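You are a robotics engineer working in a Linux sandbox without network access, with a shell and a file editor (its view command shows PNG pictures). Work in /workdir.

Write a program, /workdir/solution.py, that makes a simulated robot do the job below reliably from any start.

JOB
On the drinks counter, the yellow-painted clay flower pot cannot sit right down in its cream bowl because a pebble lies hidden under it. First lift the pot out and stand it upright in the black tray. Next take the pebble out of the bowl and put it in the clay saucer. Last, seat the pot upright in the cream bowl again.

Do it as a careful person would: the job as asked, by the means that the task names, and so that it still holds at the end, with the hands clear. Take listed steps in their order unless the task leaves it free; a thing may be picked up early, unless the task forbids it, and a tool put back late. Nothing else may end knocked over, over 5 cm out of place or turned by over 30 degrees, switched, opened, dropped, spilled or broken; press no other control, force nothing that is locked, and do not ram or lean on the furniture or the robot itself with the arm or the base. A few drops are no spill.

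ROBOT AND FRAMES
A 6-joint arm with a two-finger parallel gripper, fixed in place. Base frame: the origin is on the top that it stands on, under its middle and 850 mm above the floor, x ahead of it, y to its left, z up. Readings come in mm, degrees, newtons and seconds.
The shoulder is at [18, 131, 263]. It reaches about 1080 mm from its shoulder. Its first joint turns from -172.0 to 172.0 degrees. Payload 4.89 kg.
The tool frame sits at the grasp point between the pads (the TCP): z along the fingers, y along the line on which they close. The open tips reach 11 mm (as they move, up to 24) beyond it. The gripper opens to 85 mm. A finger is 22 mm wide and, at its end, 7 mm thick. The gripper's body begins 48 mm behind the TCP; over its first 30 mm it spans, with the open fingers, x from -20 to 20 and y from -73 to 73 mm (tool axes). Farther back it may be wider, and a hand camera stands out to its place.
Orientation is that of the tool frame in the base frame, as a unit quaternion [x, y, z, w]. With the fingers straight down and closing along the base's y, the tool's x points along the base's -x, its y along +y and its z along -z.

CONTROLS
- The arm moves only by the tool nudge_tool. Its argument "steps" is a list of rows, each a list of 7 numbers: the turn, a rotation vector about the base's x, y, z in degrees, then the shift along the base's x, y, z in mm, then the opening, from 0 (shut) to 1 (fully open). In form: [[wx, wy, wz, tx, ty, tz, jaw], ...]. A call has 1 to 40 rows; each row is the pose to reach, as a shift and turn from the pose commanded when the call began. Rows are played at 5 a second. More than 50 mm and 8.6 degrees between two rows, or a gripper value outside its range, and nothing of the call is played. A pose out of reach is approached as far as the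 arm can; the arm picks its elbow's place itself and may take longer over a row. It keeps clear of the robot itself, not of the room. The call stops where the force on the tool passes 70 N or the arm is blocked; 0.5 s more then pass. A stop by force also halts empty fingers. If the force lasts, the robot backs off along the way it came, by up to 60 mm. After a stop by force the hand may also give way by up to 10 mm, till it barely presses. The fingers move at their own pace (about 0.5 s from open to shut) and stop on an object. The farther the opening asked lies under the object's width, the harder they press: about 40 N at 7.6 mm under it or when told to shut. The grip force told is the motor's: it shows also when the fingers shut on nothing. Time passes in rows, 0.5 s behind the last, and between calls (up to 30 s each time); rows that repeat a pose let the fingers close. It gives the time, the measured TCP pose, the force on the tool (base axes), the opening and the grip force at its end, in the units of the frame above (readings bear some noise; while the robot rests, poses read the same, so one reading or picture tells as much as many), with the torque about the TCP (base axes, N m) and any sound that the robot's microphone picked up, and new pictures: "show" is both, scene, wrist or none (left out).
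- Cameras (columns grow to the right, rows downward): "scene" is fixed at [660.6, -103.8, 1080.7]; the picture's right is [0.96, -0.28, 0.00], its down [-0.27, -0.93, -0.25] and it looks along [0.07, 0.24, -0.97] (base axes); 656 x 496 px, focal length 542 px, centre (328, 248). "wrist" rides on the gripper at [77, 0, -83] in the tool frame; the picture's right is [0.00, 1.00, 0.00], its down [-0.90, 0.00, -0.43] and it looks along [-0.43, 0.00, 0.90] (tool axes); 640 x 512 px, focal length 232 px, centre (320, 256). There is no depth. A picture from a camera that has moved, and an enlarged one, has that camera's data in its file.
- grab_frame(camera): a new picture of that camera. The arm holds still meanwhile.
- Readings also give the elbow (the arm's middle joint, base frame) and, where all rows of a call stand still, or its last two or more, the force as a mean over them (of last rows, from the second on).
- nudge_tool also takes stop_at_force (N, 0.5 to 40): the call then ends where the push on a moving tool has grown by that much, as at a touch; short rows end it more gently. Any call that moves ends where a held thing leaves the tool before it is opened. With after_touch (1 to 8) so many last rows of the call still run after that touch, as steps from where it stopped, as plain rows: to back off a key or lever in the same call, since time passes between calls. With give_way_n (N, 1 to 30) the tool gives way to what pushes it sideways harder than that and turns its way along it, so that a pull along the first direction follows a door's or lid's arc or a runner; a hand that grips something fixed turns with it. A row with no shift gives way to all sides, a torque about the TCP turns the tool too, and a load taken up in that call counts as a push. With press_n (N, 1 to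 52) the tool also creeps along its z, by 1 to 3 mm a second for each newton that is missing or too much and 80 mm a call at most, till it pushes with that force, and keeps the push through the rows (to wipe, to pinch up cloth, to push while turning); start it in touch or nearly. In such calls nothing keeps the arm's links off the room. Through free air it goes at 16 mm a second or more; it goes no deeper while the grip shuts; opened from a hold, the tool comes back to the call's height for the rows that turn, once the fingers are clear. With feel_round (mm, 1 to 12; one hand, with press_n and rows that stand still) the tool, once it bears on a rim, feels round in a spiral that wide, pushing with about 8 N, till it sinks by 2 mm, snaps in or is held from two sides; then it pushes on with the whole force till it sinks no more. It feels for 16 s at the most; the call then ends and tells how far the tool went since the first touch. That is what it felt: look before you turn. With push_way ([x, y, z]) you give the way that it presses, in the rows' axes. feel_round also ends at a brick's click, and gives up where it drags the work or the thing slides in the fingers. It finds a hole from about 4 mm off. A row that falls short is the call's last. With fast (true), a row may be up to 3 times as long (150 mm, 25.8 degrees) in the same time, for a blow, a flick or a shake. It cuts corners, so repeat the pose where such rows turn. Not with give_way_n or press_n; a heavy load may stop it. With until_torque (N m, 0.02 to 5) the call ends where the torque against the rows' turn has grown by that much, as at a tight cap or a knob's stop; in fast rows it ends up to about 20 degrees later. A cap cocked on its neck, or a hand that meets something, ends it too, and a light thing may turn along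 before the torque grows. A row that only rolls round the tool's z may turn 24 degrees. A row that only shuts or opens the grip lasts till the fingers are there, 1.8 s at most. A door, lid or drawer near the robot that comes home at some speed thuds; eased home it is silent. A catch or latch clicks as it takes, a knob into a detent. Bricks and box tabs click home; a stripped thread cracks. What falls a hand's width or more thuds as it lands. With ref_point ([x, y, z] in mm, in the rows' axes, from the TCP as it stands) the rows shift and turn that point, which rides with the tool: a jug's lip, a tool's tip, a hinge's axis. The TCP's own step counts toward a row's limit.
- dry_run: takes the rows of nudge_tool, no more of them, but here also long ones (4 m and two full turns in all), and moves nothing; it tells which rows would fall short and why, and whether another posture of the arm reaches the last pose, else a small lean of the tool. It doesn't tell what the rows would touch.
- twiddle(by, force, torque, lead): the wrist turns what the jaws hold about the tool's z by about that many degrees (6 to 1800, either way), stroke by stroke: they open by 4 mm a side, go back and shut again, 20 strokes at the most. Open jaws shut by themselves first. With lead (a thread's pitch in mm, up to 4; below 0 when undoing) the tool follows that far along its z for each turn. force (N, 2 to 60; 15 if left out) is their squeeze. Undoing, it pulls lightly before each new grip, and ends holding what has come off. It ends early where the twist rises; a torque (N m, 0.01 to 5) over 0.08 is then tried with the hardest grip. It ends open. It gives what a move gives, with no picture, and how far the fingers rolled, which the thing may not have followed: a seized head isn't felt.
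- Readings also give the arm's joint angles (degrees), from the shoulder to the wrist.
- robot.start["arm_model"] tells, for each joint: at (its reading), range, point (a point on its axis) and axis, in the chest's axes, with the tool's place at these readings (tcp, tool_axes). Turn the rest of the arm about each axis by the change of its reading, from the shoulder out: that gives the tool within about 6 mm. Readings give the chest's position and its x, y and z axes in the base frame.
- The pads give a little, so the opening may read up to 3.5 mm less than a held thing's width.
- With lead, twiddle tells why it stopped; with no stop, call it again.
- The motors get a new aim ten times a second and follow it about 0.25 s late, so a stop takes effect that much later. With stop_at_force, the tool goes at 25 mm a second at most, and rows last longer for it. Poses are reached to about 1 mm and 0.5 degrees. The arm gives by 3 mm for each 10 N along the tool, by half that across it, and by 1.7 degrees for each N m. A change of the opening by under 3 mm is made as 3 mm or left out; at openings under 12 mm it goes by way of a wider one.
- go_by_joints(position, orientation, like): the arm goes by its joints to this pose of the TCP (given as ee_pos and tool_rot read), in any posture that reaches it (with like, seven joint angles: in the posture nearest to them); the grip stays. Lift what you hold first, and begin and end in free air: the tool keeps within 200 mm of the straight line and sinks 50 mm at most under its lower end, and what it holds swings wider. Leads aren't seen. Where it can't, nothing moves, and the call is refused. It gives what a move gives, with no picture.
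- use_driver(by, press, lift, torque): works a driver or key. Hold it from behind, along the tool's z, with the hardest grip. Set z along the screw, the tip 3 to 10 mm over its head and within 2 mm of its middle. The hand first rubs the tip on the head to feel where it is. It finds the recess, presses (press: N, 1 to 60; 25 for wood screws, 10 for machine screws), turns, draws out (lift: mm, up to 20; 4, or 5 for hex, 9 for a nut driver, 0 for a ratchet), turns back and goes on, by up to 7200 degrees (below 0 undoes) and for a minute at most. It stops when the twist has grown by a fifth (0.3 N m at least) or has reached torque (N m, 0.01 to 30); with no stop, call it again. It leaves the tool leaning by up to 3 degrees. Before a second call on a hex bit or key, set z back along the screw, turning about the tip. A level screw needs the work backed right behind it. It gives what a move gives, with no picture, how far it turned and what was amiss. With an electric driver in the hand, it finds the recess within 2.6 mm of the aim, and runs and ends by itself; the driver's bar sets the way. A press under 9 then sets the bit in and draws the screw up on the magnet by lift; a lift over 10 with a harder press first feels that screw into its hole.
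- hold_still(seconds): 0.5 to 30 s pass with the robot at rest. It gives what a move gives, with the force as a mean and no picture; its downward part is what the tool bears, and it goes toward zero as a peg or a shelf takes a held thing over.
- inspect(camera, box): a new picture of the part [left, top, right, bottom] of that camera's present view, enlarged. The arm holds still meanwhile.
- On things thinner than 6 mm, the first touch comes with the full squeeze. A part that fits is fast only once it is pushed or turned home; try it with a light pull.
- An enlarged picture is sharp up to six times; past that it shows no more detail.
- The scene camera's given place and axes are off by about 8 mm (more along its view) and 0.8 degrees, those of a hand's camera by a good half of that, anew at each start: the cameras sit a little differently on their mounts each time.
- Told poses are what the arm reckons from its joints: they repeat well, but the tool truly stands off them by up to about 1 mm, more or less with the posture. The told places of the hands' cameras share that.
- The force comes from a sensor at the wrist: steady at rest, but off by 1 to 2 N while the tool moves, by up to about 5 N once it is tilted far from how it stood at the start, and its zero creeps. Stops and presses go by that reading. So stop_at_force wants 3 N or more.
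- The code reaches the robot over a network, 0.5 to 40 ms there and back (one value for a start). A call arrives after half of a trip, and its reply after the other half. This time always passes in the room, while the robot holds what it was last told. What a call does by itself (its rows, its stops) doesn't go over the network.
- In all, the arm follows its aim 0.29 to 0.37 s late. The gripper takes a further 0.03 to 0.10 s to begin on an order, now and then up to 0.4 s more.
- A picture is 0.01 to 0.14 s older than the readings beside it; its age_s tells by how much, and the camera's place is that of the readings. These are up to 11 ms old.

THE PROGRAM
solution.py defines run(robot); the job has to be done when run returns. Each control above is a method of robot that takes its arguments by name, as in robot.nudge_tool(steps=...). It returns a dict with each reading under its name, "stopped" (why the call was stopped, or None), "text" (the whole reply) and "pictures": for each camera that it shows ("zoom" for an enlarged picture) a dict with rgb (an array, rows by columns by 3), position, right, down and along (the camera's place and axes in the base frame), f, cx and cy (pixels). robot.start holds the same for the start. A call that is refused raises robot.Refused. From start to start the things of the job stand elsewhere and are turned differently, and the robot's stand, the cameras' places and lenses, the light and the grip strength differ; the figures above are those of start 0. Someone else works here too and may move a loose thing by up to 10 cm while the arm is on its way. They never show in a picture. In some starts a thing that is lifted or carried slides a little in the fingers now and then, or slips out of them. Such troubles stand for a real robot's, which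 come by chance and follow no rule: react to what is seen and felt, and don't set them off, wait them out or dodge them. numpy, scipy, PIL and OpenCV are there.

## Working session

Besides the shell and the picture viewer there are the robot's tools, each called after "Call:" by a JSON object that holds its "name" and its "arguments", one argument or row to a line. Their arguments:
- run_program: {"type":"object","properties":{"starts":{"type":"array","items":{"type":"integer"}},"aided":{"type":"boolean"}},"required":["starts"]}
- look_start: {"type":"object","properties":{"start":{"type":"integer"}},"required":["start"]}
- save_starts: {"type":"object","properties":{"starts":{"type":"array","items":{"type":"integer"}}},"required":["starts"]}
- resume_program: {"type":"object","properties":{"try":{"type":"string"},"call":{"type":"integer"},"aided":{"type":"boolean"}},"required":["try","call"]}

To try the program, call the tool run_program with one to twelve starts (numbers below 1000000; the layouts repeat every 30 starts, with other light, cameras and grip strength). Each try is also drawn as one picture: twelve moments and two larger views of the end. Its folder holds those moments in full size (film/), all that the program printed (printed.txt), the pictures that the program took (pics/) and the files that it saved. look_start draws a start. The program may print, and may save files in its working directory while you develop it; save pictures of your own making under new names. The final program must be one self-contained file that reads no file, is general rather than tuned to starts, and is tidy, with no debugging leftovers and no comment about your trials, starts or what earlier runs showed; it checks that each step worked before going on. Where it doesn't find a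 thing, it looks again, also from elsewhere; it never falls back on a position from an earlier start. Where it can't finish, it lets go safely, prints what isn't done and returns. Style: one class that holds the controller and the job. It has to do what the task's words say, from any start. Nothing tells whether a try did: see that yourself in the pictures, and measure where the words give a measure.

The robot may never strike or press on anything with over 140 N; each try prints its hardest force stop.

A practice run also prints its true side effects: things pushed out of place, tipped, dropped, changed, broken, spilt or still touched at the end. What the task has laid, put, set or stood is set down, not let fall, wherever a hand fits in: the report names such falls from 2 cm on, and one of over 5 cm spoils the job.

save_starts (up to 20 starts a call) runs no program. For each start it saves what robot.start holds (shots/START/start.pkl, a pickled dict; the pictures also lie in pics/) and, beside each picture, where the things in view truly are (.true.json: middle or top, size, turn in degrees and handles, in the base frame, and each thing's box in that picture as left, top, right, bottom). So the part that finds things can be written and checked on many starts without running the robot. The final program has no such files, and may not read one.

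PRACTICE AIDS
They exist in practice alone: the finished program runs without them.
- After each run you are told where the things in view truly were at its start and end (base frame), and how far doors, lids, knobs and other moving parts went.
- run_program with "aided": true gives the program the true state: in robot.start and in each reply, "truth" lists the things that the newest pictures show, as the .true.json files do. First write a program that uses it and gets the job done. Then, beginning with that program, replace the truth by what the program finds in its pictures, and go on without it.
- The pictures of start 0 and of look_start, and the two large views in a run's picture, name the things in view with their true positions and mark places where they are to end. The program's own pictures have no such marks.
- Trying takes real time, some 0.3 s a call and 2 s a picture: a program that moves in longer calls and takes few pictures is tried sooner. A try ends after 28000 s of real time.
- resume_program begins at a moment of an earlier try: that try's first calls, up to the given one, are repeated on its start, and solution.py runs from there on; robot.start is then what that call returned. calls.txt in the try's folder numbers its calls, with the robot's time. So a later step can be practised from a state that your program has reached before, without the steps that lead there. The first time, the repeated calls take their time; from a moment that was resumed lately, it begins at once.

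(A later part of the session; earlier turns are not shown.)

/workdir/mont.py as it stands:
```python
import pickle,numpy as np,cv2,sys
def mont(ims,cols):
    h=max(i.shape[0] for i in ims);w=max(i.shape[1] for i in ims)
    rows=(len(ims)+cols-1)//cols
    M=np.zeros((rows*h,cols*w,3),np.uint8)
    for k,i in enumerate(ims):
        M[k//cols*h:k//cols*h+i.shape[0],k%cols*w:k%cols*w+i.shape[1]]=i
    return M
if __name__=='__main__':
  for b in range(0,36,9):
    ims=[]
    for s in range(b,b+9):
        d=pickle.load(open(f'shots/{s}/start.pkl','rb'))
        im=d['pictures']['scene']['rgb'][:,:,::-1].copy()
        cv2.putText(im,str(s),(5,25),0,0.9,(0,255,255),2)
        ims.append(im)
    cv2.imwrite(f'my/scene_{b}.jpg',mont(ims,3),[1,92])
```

Call:
{"name": "run_program", "arguments": {
  "starts": [9],
  "aided": true
}}

```text
start 9: the program ran to its end; ended at 42 s after 25 calls; force stops 0; side effects: bench pebble is still touched; picture: runs/005_start9/film.png
truly, at the start (base frame, mm): painted flower pot middle [851.0, 95.0, 107.0], turned -89.0 degrees; soil block tray middle [507.0, 156.0, 43.0], turned -166.0 degrees; large clay saucer middle [1051.0, 48.0, 41.0], turned -99.0 degrees; snack bowl middle [870.0, 96.0, 61.0], turned -90.0 degrees
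truly, at the end (base frame, mm): painted flower pot middle [498.0, 164.0, 87.0], turned -96.0 degrees; soil block tray middle [507.0, 156.0, 43.0], turned -166.0 degrees; painted pebble middle [736.0, 206.0, 99.0], turned 0.0 degrees; large clay saucer middle [1051.0, 48.0, 41.0], turned -99.0 degrees; snack bowl middle [878.0, 96.0, 61.0], turned -90.0 degrees; kettle switch middle [752.0, -64.0, 68.0], turned to 0.0 degrees (shut 0.0, open 14.0); kettle middle [777.0, -160.0, 144.0], turned 180.0 degrees; kettle base middle [808.0, -160.0, 42.0], turned 180.0 degrees; kettle lid middle [804.0, -161.0, 245.0], turned to -0.0 degrees (shut 0.0, open 82.0)
truly, parts that move: kettle switch turns from 0 (shut) to 14 (open) degrees: 0 at the start, 0 to 0 on the way, 0 at the end; kettle lid turns from 0 (shut) to 82 (open) degrees: -0 at the start, -0 to -0 on the way, -0 at the end; popcorn maker switch turns from 0 (shut) to 44 (open) degrees: -0 at the start, -0 to -0 on the way, -0 at the end; spoons drawer slides from 0 (shut) to 330 (open) mm: 0 at the start, 0 to 0 on the way, 0 at the end
```

```bash
cd /workdir/runs/005_start9; cut -c1-220 log.txt; ls pics | grep png | tr '\n' ' '; cd /workdir; cat > vw.py <<'E'
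import glob,cv2,sys
from mont import mont
run=glob.glob('runs/'+sys.argv[1]+'*')[0]
cols=int(sys.argv[2]); sc=float(sys.argv[3])
ims=[]
for a in sys.argv[4:]:
    for f in sorted(glob.glob(f'{run}/pics/{a}*.png')):
        im=cv2.resize(cv2.imread(f),None,fx=sc,fy=sc,interpolation=cv2.INTER_AREA); cv2.putText(im,f.split('/')[-1][:-4],(4,16),0,0.55,(0,255,255),2); ims.append(im)
cv2.imwrite('my/a.jpg',mont(ims,cols),[1,90])
E
python3 vw.py 005 4 0.7 '00[3-9]_w' '01[0-9]_w' '01?_z'
```

```text
1 over 3.1 None [792.1, 149.0, 261.1] F [-1.6, 0.3, 0.1] M [-0.03, -0.21, -0.01] gap 42.9 0.0 []
2 zero 4.2 None [791.9, 149.0, 261.2] F [-2.0, 0.5, -0.1] M [-0.05, -0.27, -0.01] gap 42.9 0.0 []
3 pre 5.5 None [819.4, 150.3, 186.2] F [-1.3, 0.3, -0.1] M [-0.01, -0.17, 0.0] gap 42.9 0.0 []
       [('flow', [851.0, 95.0, 107.0], 20, -89.0), ('pebb', [871.0, 97.0, 46.0], 0, -89.0)]
4 in 7.8 None [833.3, 151.0, 148.6] F [-1.6, 0.7, 0.3] M [-0.06, -0.19, 0.0] gap 42.9 0.1 []
       [('flow', [851.0, 95.0, 107.0], 20, -89.0), ('pebb', [871.0, 97.0, 46.0], 0, -89.0)]
5 shut 8.9 None [833.1, 150.0, 151.0] F [-4.2, -1.7, 5.2] M [-0.55, -0.25, -0.22] gap 8.2 21.7 []
       [('flow', [852.0, 97.0, 107.0], 20, -87.0), ('pebb', [871.0, 97.0, 46.0], 0, -89.0)]
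6 held 10.0 None [833.1, 150.2, 151.1] F [-3.8, -1.2, 5.3] M [-0.56, -0.23, -0.23] gap 7.4 21.9 []
7 lift 11.3 None [832.8, 150.9, 177.4] F [-1.9, 0.8, -3.0] M [0.05, -0.19, -0.04] gap 7.4 22.1 []
       [('flow', [849.0, 99.0, 129.0], 14, -87.0), ('pebb', [871.0, 97.0, 46.0], 0, -89.0)]
8 w 12.4 None [832.8, 150.8, 177.4] F [-1.7, 0.9, -3.0] M [0.02, -0.16, -0.05] gap 7.4 21.6 []
9 upright 13.9 None [844.0, 151.9, 217.3] F [-0.9, 0.6, -3.8] M [0.07, -0.12, 0.02] gap 7.4 22.0 []
       [('flow', [843.0, 100.0, 167.0], 7, -88.0), ('pebb', [871.0, 97.0, 46.0], 0, -89.0)]
10 w 14.9 None [844.1, 152.0, 217.2] F [-0.6, 0.5, -3.6] M [0.09, -0.08, 0.01] gap 7.4 22.0 []
11 carry 18.0 None [503.9, 212.4, 210.0] F [-0.9, 1.0, -3.6] M [0.03, -0.14, 0.02] gap 7.4 21.5 []
       [('flow', [503.0, 160.0, 160.0], 7, -88.0), ('pebb', [872.0, 99.0, 46.0], 0, -89.0)]
12 down 19.4 None [504.3, 212.7, 145.6] F [-0.5, 0.4, -3.1] M [0.12, -0.06, 0.03] gap 7.4 21.4 []
       [('flow', [503.0, 160.0, 95.0], 7, -88.0), ('pebb', [872.0, 99.0, 46.0], 0, -89.0)]
clock: 20.7
ee_pos: [504.6, 212.5, 141.8]
tool_rot: [-0.024, 0.997, -0.069, 0.004]
contact_force: [-0.8, 0.7, -2.9]
moment: [0.04, -0.15, 0.04]
finger_gap: 7.4
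gripper_force: 22.0
joint angles: [13.7, 16.4, 0.0, 120.6, 135.8, 97.8, 11.0]
elbow: [174.9, 35.0, 671.2]
joints allow a turn about the tool's z of: [160.0, -180.0]
chest position: [0.1, -0.1, 263.0]
chest axes: [[1.0, 0.0, 0.0], [0.0, 1.0, 0.0], [0.0, 0.0, 1.0]]
stopped in row 4: the force on the tool changed by as much as was asked; the commanded pose now lies on the row's line, as far along as the tool got
13 touch 20.7 stopped in row 4: the force on the tool changed by as much as was asked; the commanded pose now lies on the row's line, as far along as the tool got [504.6, 212.5, 141.8] F [-0.8, 0.7, -2.9] M [0.04, -0.15,
       [('flow', [503.0, 160.0, 92.0], 7, -88.0), ('pebb', [872.0, 99.0, 46.0], 0, -89.0)]
14 w 21.7 None [503.8, 213.2, 141.9] F [-0.8, 0.7, -3.0] M [0.09, -0.11, 0.02] gap 7.4 22.0 []
15 open 22.8 None [503.9, 213.3, 141.8] F [-0.7, 0.7, -0.7] M [-0.08, -0.09, 0.03] gap 42.5 0.1 []
       [('flow', [498.0, 164.0, 87.0], 0, -96.0), ('pebb', [872.0, 99.0, 46.0], 0, -89.0)]
16 up 24.3 None [503.8, 212.8, 242.0] F [-0.9, 0.7, -0.6] M [-0.08, -0.13, 0.02] gap 42.5 0.0 []
       [('flow', [498.0, 164.0, 87.0], 0, -96.0), ('pebb', [872.0, 99.0, 46.0], 0, -89.0)]
17 look 27.7 None [848.8, 95.1, 191.1] F [0.0, 0.0, 0.0] M [0.0, 0.0, 0.0] gap 85.0 0.1 []
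       [('flow', [498.0, 164.0, 87.0], 0, -96.0), ('pebb', [872.0, 99.0, 46.0], 0, -89.0)]
18 z None None None F None M None gap None None []
       [('flow', [498.0, 164.0, 87.0], 0, -96.0), ('pebb', [872.0, 99.0, 46.0], 0, -89.0)]
19 look 31.4 None [869.0, 96.3, 150.9] F [0.1, -0.1, 0.1] M [0.01, 0.01, 0.01] gap 64.4 0.0 []
       [('flow', [498.0, 164.0, 87.0], 0, -96.0), ('pebb', [872.0, 99.0, 46.0], 0, -89.0)]
20 pre 32.8 None [871.5, 99.3, 81.6] F [-0.4, 0.0, 0.7] M [0.0, -0.06, 0.03] gap 64.4 0.1 []
       [('flow', [498.0, 164.0, 87.0], 0, -96.0), ('pebb', [872.0, 99.0, 46.0], 0, -89.0)]
21 in 34.7 None [871.5, 98.9, 55.9] F [-1.8, -0.9, 4.0] M [0.03, -0.17, -0.01] gap 64.4 0.2 []
       [('flow', [498.0, 164.0, 87.0], 0, -96.0), ('pebb', [872.0, 99.0, 46.0], 0, -89.0)]
22 shut 35.8 None [871.4, 98.8, 57.0] F [-2.2, -0.2, 7.0] M [0.01, -0.1, 0.0] gap 41.0 21.4 []
       [('flow', [498.0, 164.0, 87.0], 0, -96.0), ('pebb', [872.0, 99.0, 46.0], 0, -89.0)]
23 lift 37.4 None [871.1, 99.0, 145.9] F [-0.1, 0.2, -0.9] M [-0.03, -0.02, -0.01] gap 41.0 21.8 []
       [('flow', [498.0, 164.0, 87.0], 0, -96.0), ('pebb', [872.0, 99.0, 135.0], 1, -89.0)]
24 w 38.4 None [871.3, 99.0, 146.0] F [-0.6, 0.0, -1.1] M [-0.02, -0.09, -0.01] gap 41.0 21.9 []
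25 side 42.1 None [736.0, 206.0, 109.9] F [0.0, -0.1, -0.7] M [0.02, -0.01, 0.01] gap 41.0 21.7 []
       [('flow', [498.0, 164.0, 87.0], 0, -96.0), ('pebb', [736.0, 206.0, 99.0], 1, 0.0)]
000_scene.png 000_wrist.png 003_scene.png 003_wrist.png 004_scene.png 004_wrist.png 005_scene.png 005_wrist.png 007_scene.png 007_wrist.png 009_scene.png 009_wrist.png 011_scene.png 011_wrist.png 012_scene.png 012_wrist.png 013_scene.png 013_wrist.png 015_scene.png 015_wrist.png 016_scene.png 016_wrist.png 017_scene.png 017_wrist.png 018_zoom.png 019_scene.png 019_wrist.png 020_scene.png 020_wrist.png 021_scene.png 021_wrist.png 022_scene.png 022_wrist.png 023_scene.png 023_wrist.png 025_scene.png 025_wrist.png 
```

View /workdir/my/a.jpg

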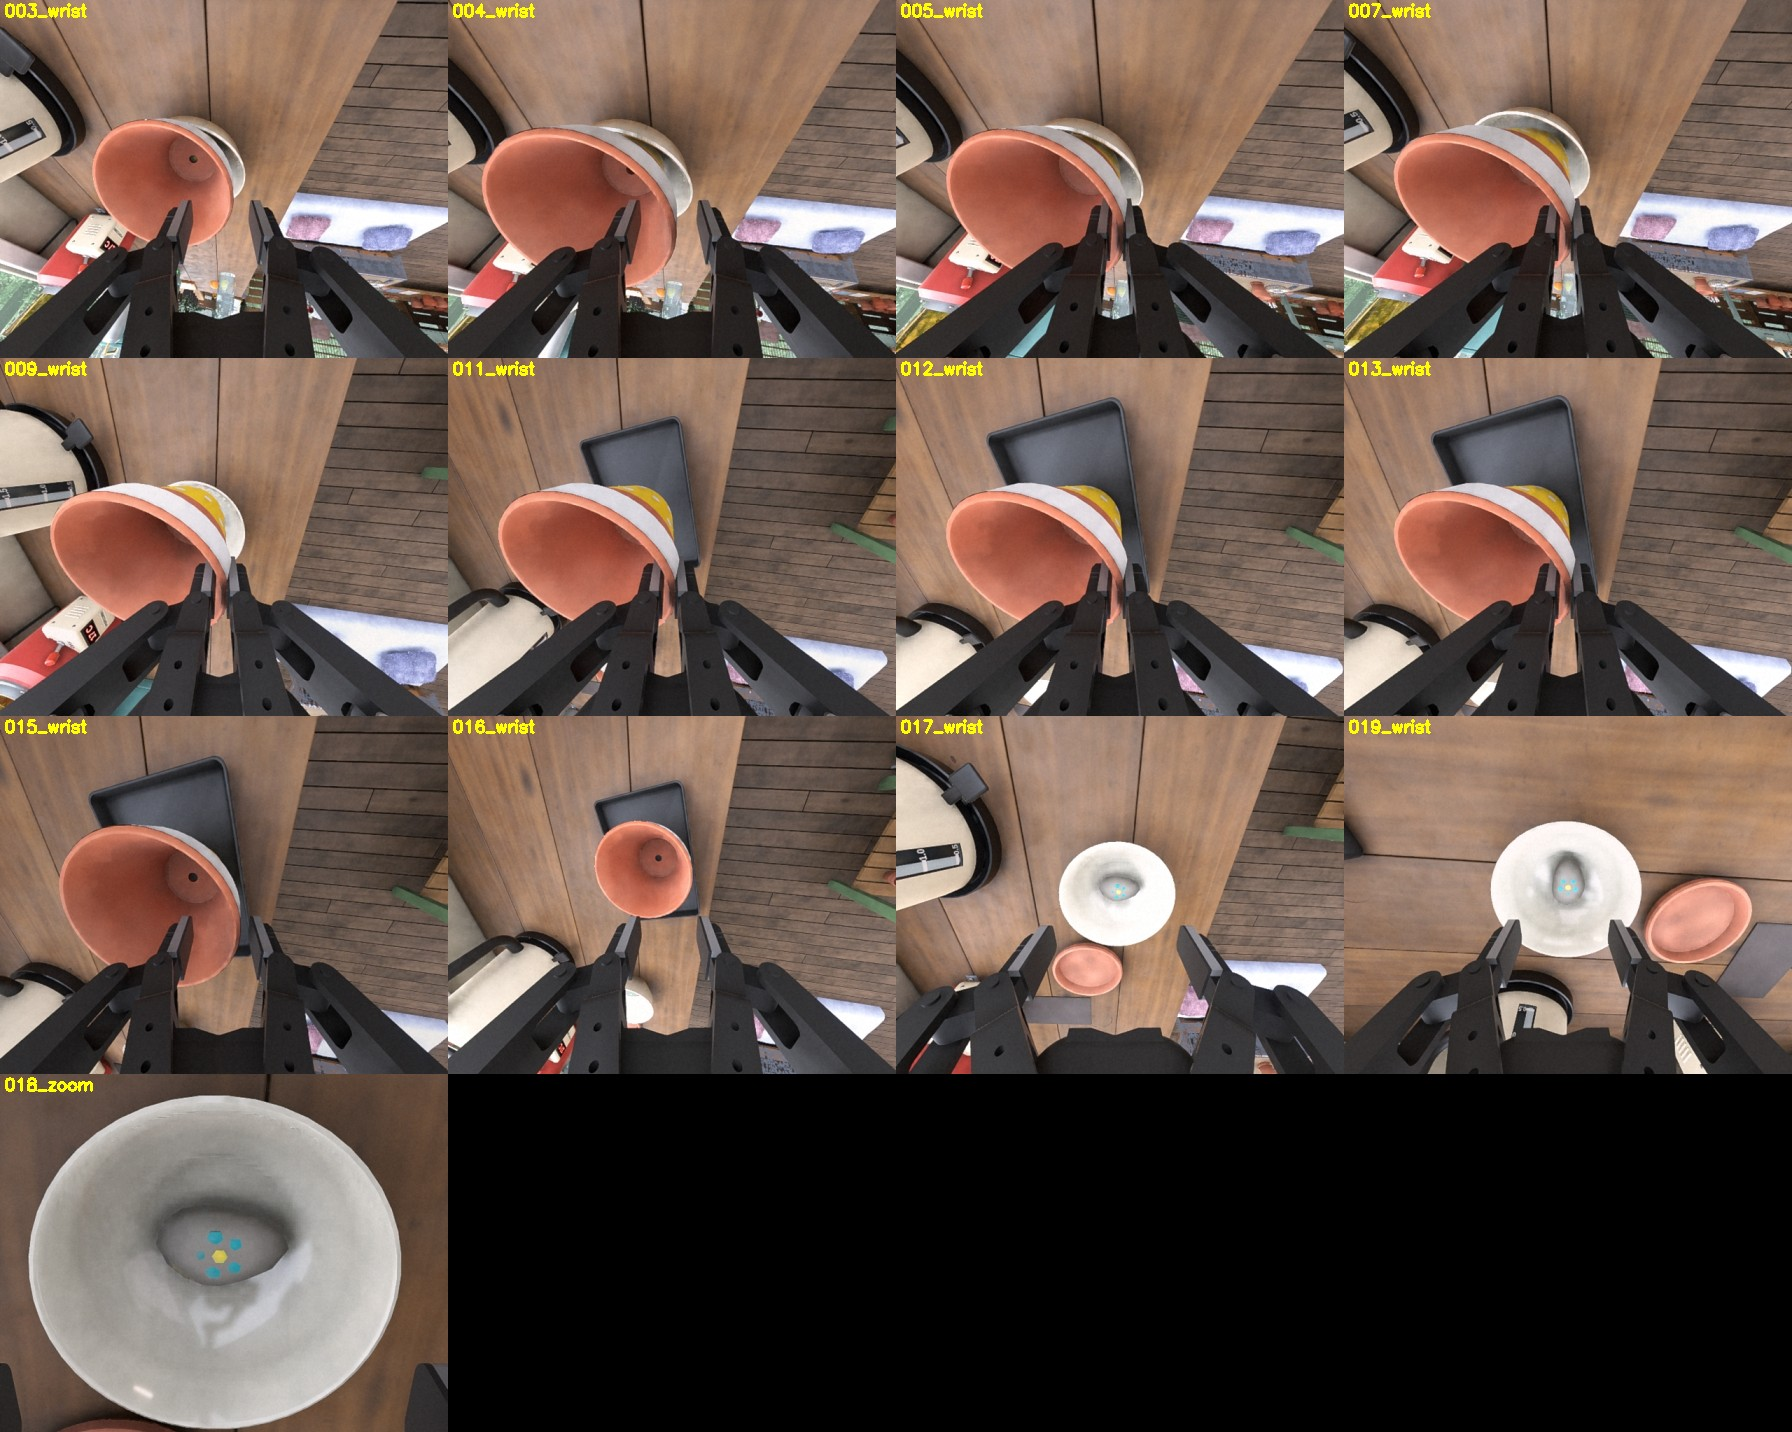

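```bash
cd /workdir
cat > col.py <<'E'
import pickle,json,numpy as np,cv2
def proj(c,P):
    d=np.atleast_2d(P)-c['position']; z=d@c['along']
    return np.c_[c['cx']+c['f']*(d@c['right'])/z,c['cy']+c['f']*(d@c['down'])/z]
def feat(rgb):
    L=np.log(cv2.GaussianBlur(rgb.astype(np.float32),(0,0),1)+4)
    return np.dstack([L[...,0]+L[...,2]-2*L[...,1],L[...,0]-L[...,2],L[...,1]])
np.set_printoptions(precision=2,suppress=True,linewidth=200)
if __name__=='__main__':
  A=[]
  for s in range(40):
    d=pickle.load(open(f'shots/{s}/start.pkl','rb')); c=d['pictures']['scene']
    T={t['name']:np.array(t['centre']) for t in json.load(open(f'shots/{s}/pics/000_scene.true.json'))['things']}
    F=feat(c['rgb'])
    def med(p,r0,r1):
        a=np.random.rand(400)*6.28; r=np.sqrt(np.random.rand(400)*(r1*r1-r0*r0)+r0*r0)
        uv=proj(c,p+np.c_[r*np.cos(a),r*np.sin(a),0*a]).astype(int)
        ok=(uv[:,0]>=0)&(uv[:,0]<656)&(uv[:,1]>=0)&(uv[:,1]<496)
        return np.median(F[uv[ok,1],uv[ok,0]],0)
    w=med(T['snack bowl'],120,170)
    row=[w,med(T['painted flower pot']+[-15,0,50],0,40)-w,med(T['large clay saucer'],0,40)-w,med(T['soil block tray'],0,40)-w]
    A.append(np.concatenate(row))
  A=np.array(A); print(np.percentile(A,[0,10,50,90,100],axis=0))
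E
python3 col.py; python3 - <<'E'
import pickle,cv2,numpy as np,sys
sys.path.insert(0,'/workdir')
from col import *; from mont import mont
ims=[]
fs=[pickle.load(open(f'shots/{s}/start.pkl','rb'))['pictures']['scene']['rgb'] for s in (12,17,18)]+[cv2.imread(f'runs/005_start9/pics/{n}.png')[:,:,::-1] for n in ('009_wrist','017_wrist','018_zoom')]
for k in (0,1):
  for rgb in fs:
    F=feat(rgb)
    g=np.clip((F[...,0]+0.2)/0.8,0,1) if k==0 else np.clip((F[...,1]+0.2)/1.2,0,1)
    ims.append(cv2.resize(cv2.applyColorMap((g*255).astype(np.uint8),cv2.COLORMAP_TURBO),None,fx=.7,fy=.7,interpolation=cv2.INTER_AREA))
cv2.imwrite('my/a.jpg',mont(ims,3))
E
```

```text
[[-0.08  0.23  4.67  0.28  0.22 -0.44  0.14 -0.    0.16 -0.01 -0.61 -0.33]
 [-0.04  0.28  4.74  0.3   0.24 -0.35  0.17  0.03  0.18 -0.   -0.59 -0.31]
 [ 0.    0.36  4.85  0.32  0.32 -0.28  0.19  0.07  0.24  0.01 -0.53 -0.24]
 [ 0.03  0.46  5.02  0.34  0.4  -0.18  0.2   0.12  0.28  0.02 -0.49 -0.16]
 [ 0.04  0.57  5.13  0.35  0.48 -0.06  0.2   0.14  0.29  0.03 -0.48 -0.08]]
```

View /workdir/my/a.jpg

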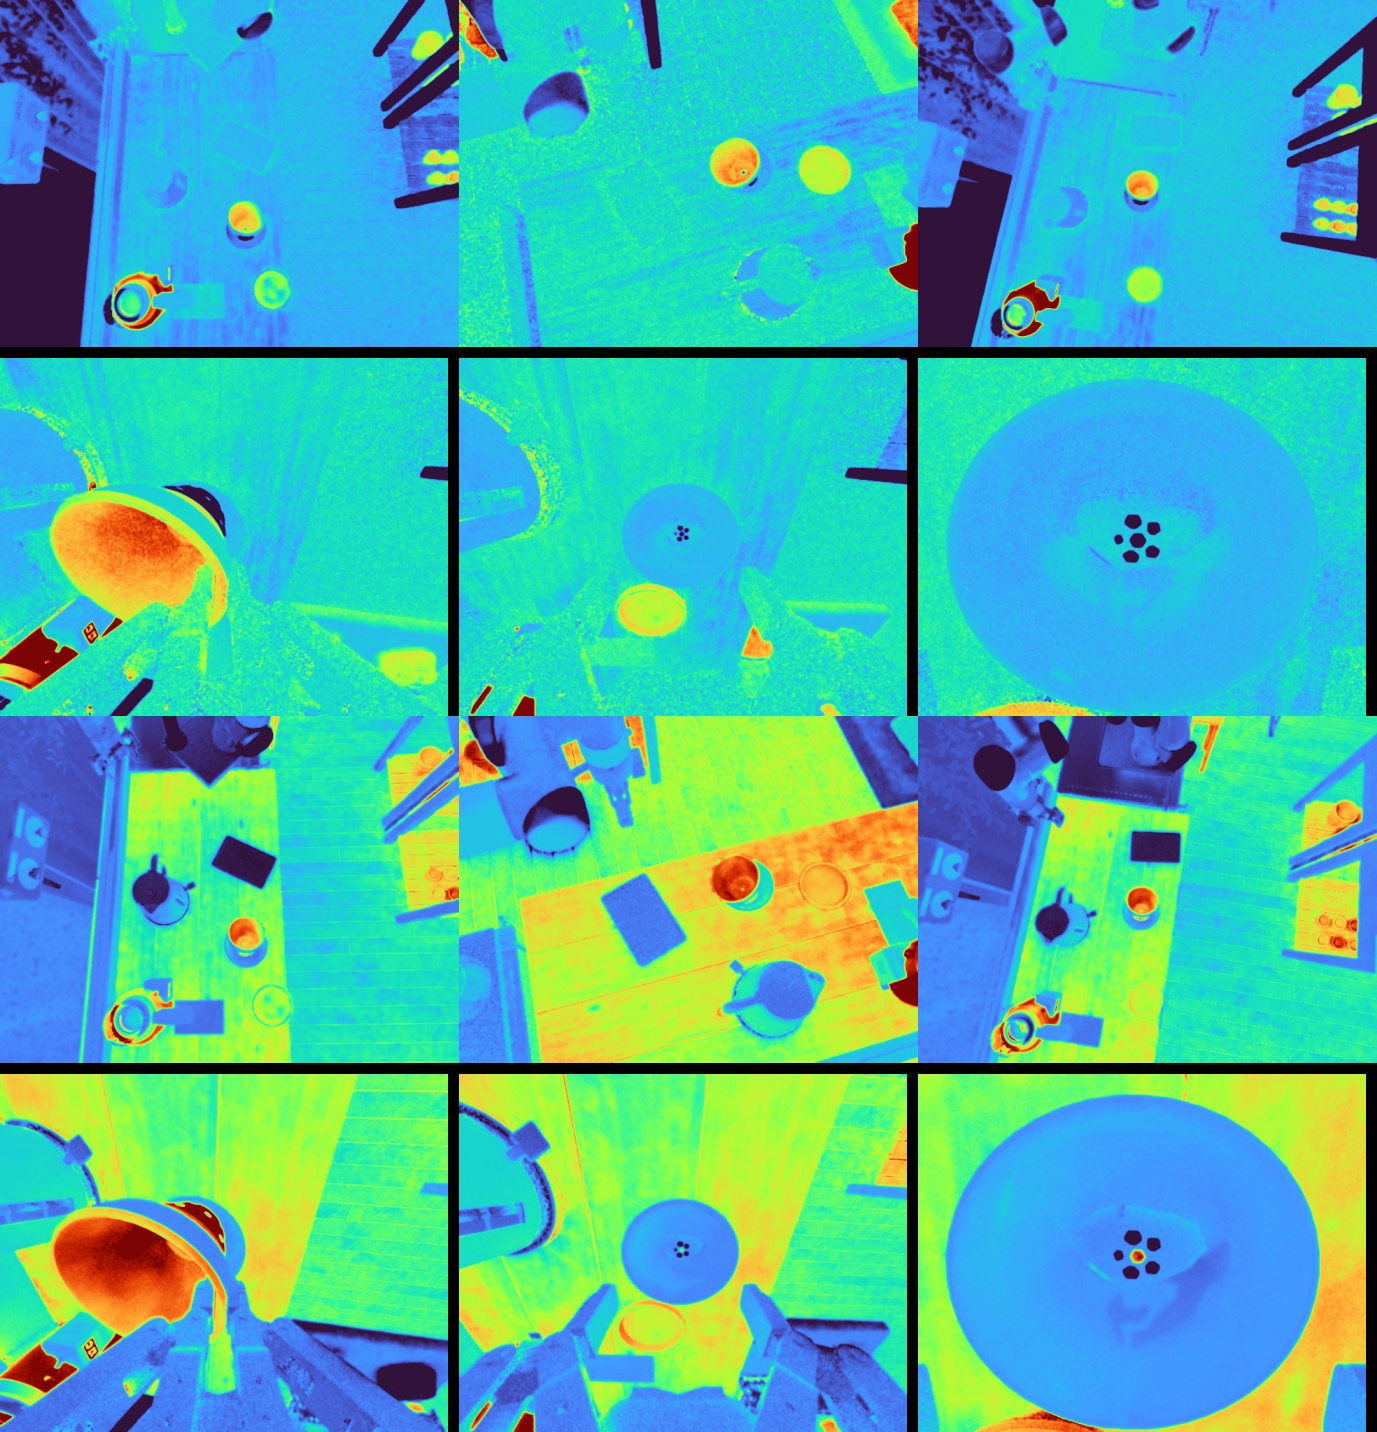

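```bash
cd /workdir; cat > solution.py <<'E'
import numpy as np, os, pickle, sys
from scipy.spatial.transform import Rotation as Rot
def unit(v): v=np.array(v,float); return v/np.linalg.norm(v)
def frame(y,z):
    z=unit(z); y=unit(y-z*(z@y)); return Rot.from_matrix(np.c_[np.cross(y,z),y,z])
Z=np.array([0,0,1.])
def run(robot):
    st = robot.start
    cur = [np.array(st['ee_pos']), Rot.from_quat(st['tool_rot']),1]
    out=[]
    def go(p=None, R=None, jaw=None, show='none',step=40,**k):
        p=cur[0] if p is None else p; R=cur[1] if R is None else R; jaw=cur[2] if jaw is None else jaw
        dp = np.array(p)-cur[0]; w = (R*cur[1].inv()).as_rotvec(degrees=True)
        n = int(max(np.linalg.norm(dp)/step, np.linalg.norm(w)/7))+1
        r = robot.nudge_tool(steps=[[*(w*k/n), *(dp*k/n), jaw] for k in range(1, n+1)], show=show,**k)
        cur[:] = [np.array(p), R,jaw]
        return r
    c=st['pictures']['scene']
    def shot(r,ctr,h):
        d=ctr-c['position']
        u,v=c['cx']+c['f']*d@c['right']/(d@c['along']),c['cy']+c['f']*d@c['down']/(d@c['along'])
        z=robot.inspect(camera='scene', box=[int(u-h*1.3),int(v-h),int(u+h*1.3),int(v+h)])
        out.append((r,z['pictures']['zoom']))
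    X,Y=np.eye(3)[:2]
    p=np.array([900,0,420.])
    go(np.array([700,50,420.]),frame(Y,X-Z))
    r=go(p,frame(Y,X)); shot(r,p-X*140,125)
    r=go(jaw=0); shot(r,p-X*70,70)
    r=go(p,frame(Z,X),jaw=0.6); shot(r,p-X*140,125)
    r=go(p,frame(Y,X),jaw=0.6); shot(r,p-X*70,70)
    for j in (1,0.8,0.6,0.4,0.2,0.08):
        r=go(np.array([600,0,330.]),frame(Y,-Z),jaw=j,show='wrist'); out.append((r,r['pictures']['wrist']))
    pickle.dump(out,open('out.pkl','wb'))
E
```

```text
(no output)
```

Call:
{"name": "run_program", "arguments": {
  "starts": [9],
  "aided": true
}}

```text
start 9: the program ran to its end; ended at 21 s after 15 calls; force stops 0; side effects: none; picture: runs/006_start9/film.png
truly, at the start (base frame, mm): painted flower pot middle [851.0, 95.0, 107.0], turned -89.0 degrees; soil block tray middle [507.0, 156.0, 43.0], turned -166.0 degrees; large clay saucer middle [1051.0, 48.0, 41.0], turned -99.0 degrees; snack bowl middle [870.0, 96.0, 61.0], turned -90.0 degrees
truly, at the end (base frame, mm): painted flower pot middle [851.0, 95.0, 107.0], turned -89.0 degrees; soil block tray middle [507.0, 156.0, 43.0], turned -166.0 degrees; large clay saucer middle [1051.0, 48.0, 41.0], turned -99.0 degrees; snack bowl middle [870.0, 96.0, 61.0], turned -90.0 degrees; kettle lid middle [804.0, -161.0, 245.0], turned to -0.0 degrees (shut 0.0, open 82.0); kettle switch middle [752.0, -64.0, 68.0], turned to 0.0 degrees (shut 0.0, open 14.0); kettle middle [777.0, -160.0, 144.0], turned 180.0 degrees; kettle base middle [808.0, -160.0, 42.0], turned 180.0 degrees; patio heater dial middle [695.0, -395.0, 425.0], turned to -0.0 degrees (shut 0.0, open 140.0); drink mats drawer middle [597.0, 86.0, -93.0], slid to 0.0 (shut 0.0, open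 330.0); wood slice coaster middle [658.0, -31.0, -111.0], turned 23.0 degrees
truly, parts that move: kettle lid turns from 0 (shut) to 82 (open) degrees: -0 at the start, -0 to -0 on the way, -0 at the end; kettle switch turns from 0 (shut) to 14 (open) degrees: 0 at the start, 0 to 0 on the way, 0 at the end; patio heater dial turns from 0 (shut) to 140 (open) degrees: -0 at the start, -0 to -0 on the way, -0 at the end; popcorn maker switch turns from 0 (shut) to 44 (open) degrees: -0 at the start, -0 to -0 on the way, -0 at the end; drink mats drawer slides from 0 (shut) to 330 (open) mm: 0 at the start, 0 to 0 on the way, 0 at the end
```

```bash
cd /workdir; cat > hand.py <<'E'
import pickle,cv2,numpy as np
from col import proj; from mont import mont
from scipy.spatial.transform import Rotation as Rot
out=pickle.load(open('runs/006_start9/out.pkl','rb'))
ims=[]
for k,(r,c) in enumerate(out[:4]):
    R=Rot.from_quat(r['tool_rot']).as_matrix(); p=np.array(r['ee_pos'])
    zz,ss=np.meshgrid(np.arange(-300,60,.5),np.arange(-130,130,.5))
    ax=0 if k==2 else 1
    P=p+zz.reshape(-1,1)*R[:,2]+ss.reshape(-1,1)*R[:,ax]
    uv=proj(c,P).astype(np.float32).reshape(*zz.shape,2)
    im=cv2.remap(c['rgb'][:,:,::-1],uv[...,0],uv[...,1],1)
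    im=(255*(im/255.)**0.7).astype(np.uint8)
    for z in range(-300,60,50): cv2.line(im,((z+300)*2,0),((z+300)*2,520),(0,255,0),1); cv2.putText(im,str(z),((z+300)*2,15),0,.5,(0,255,255))
    for s in range(-100,130,50): cv2.line(im,(0,(s+130)*2),(720,(s+130)*2),(0,255,0),1); cv2.putText(im,'xy'[ax]+str(s),(0,(s+130)*2),0,.5,(0,255,255))
    ims.append(im)
cv2.imwrite('my/a.jpg',mont(ims,2),[1,90])
print([r['finger_gap'] for r,c in out])
E
python3 hand.py
```

```text
[85.0, 0.0, 51.5, 51.5, 85.0, 68.2, 51.1, 34.3, 17.2, 6.2]
```

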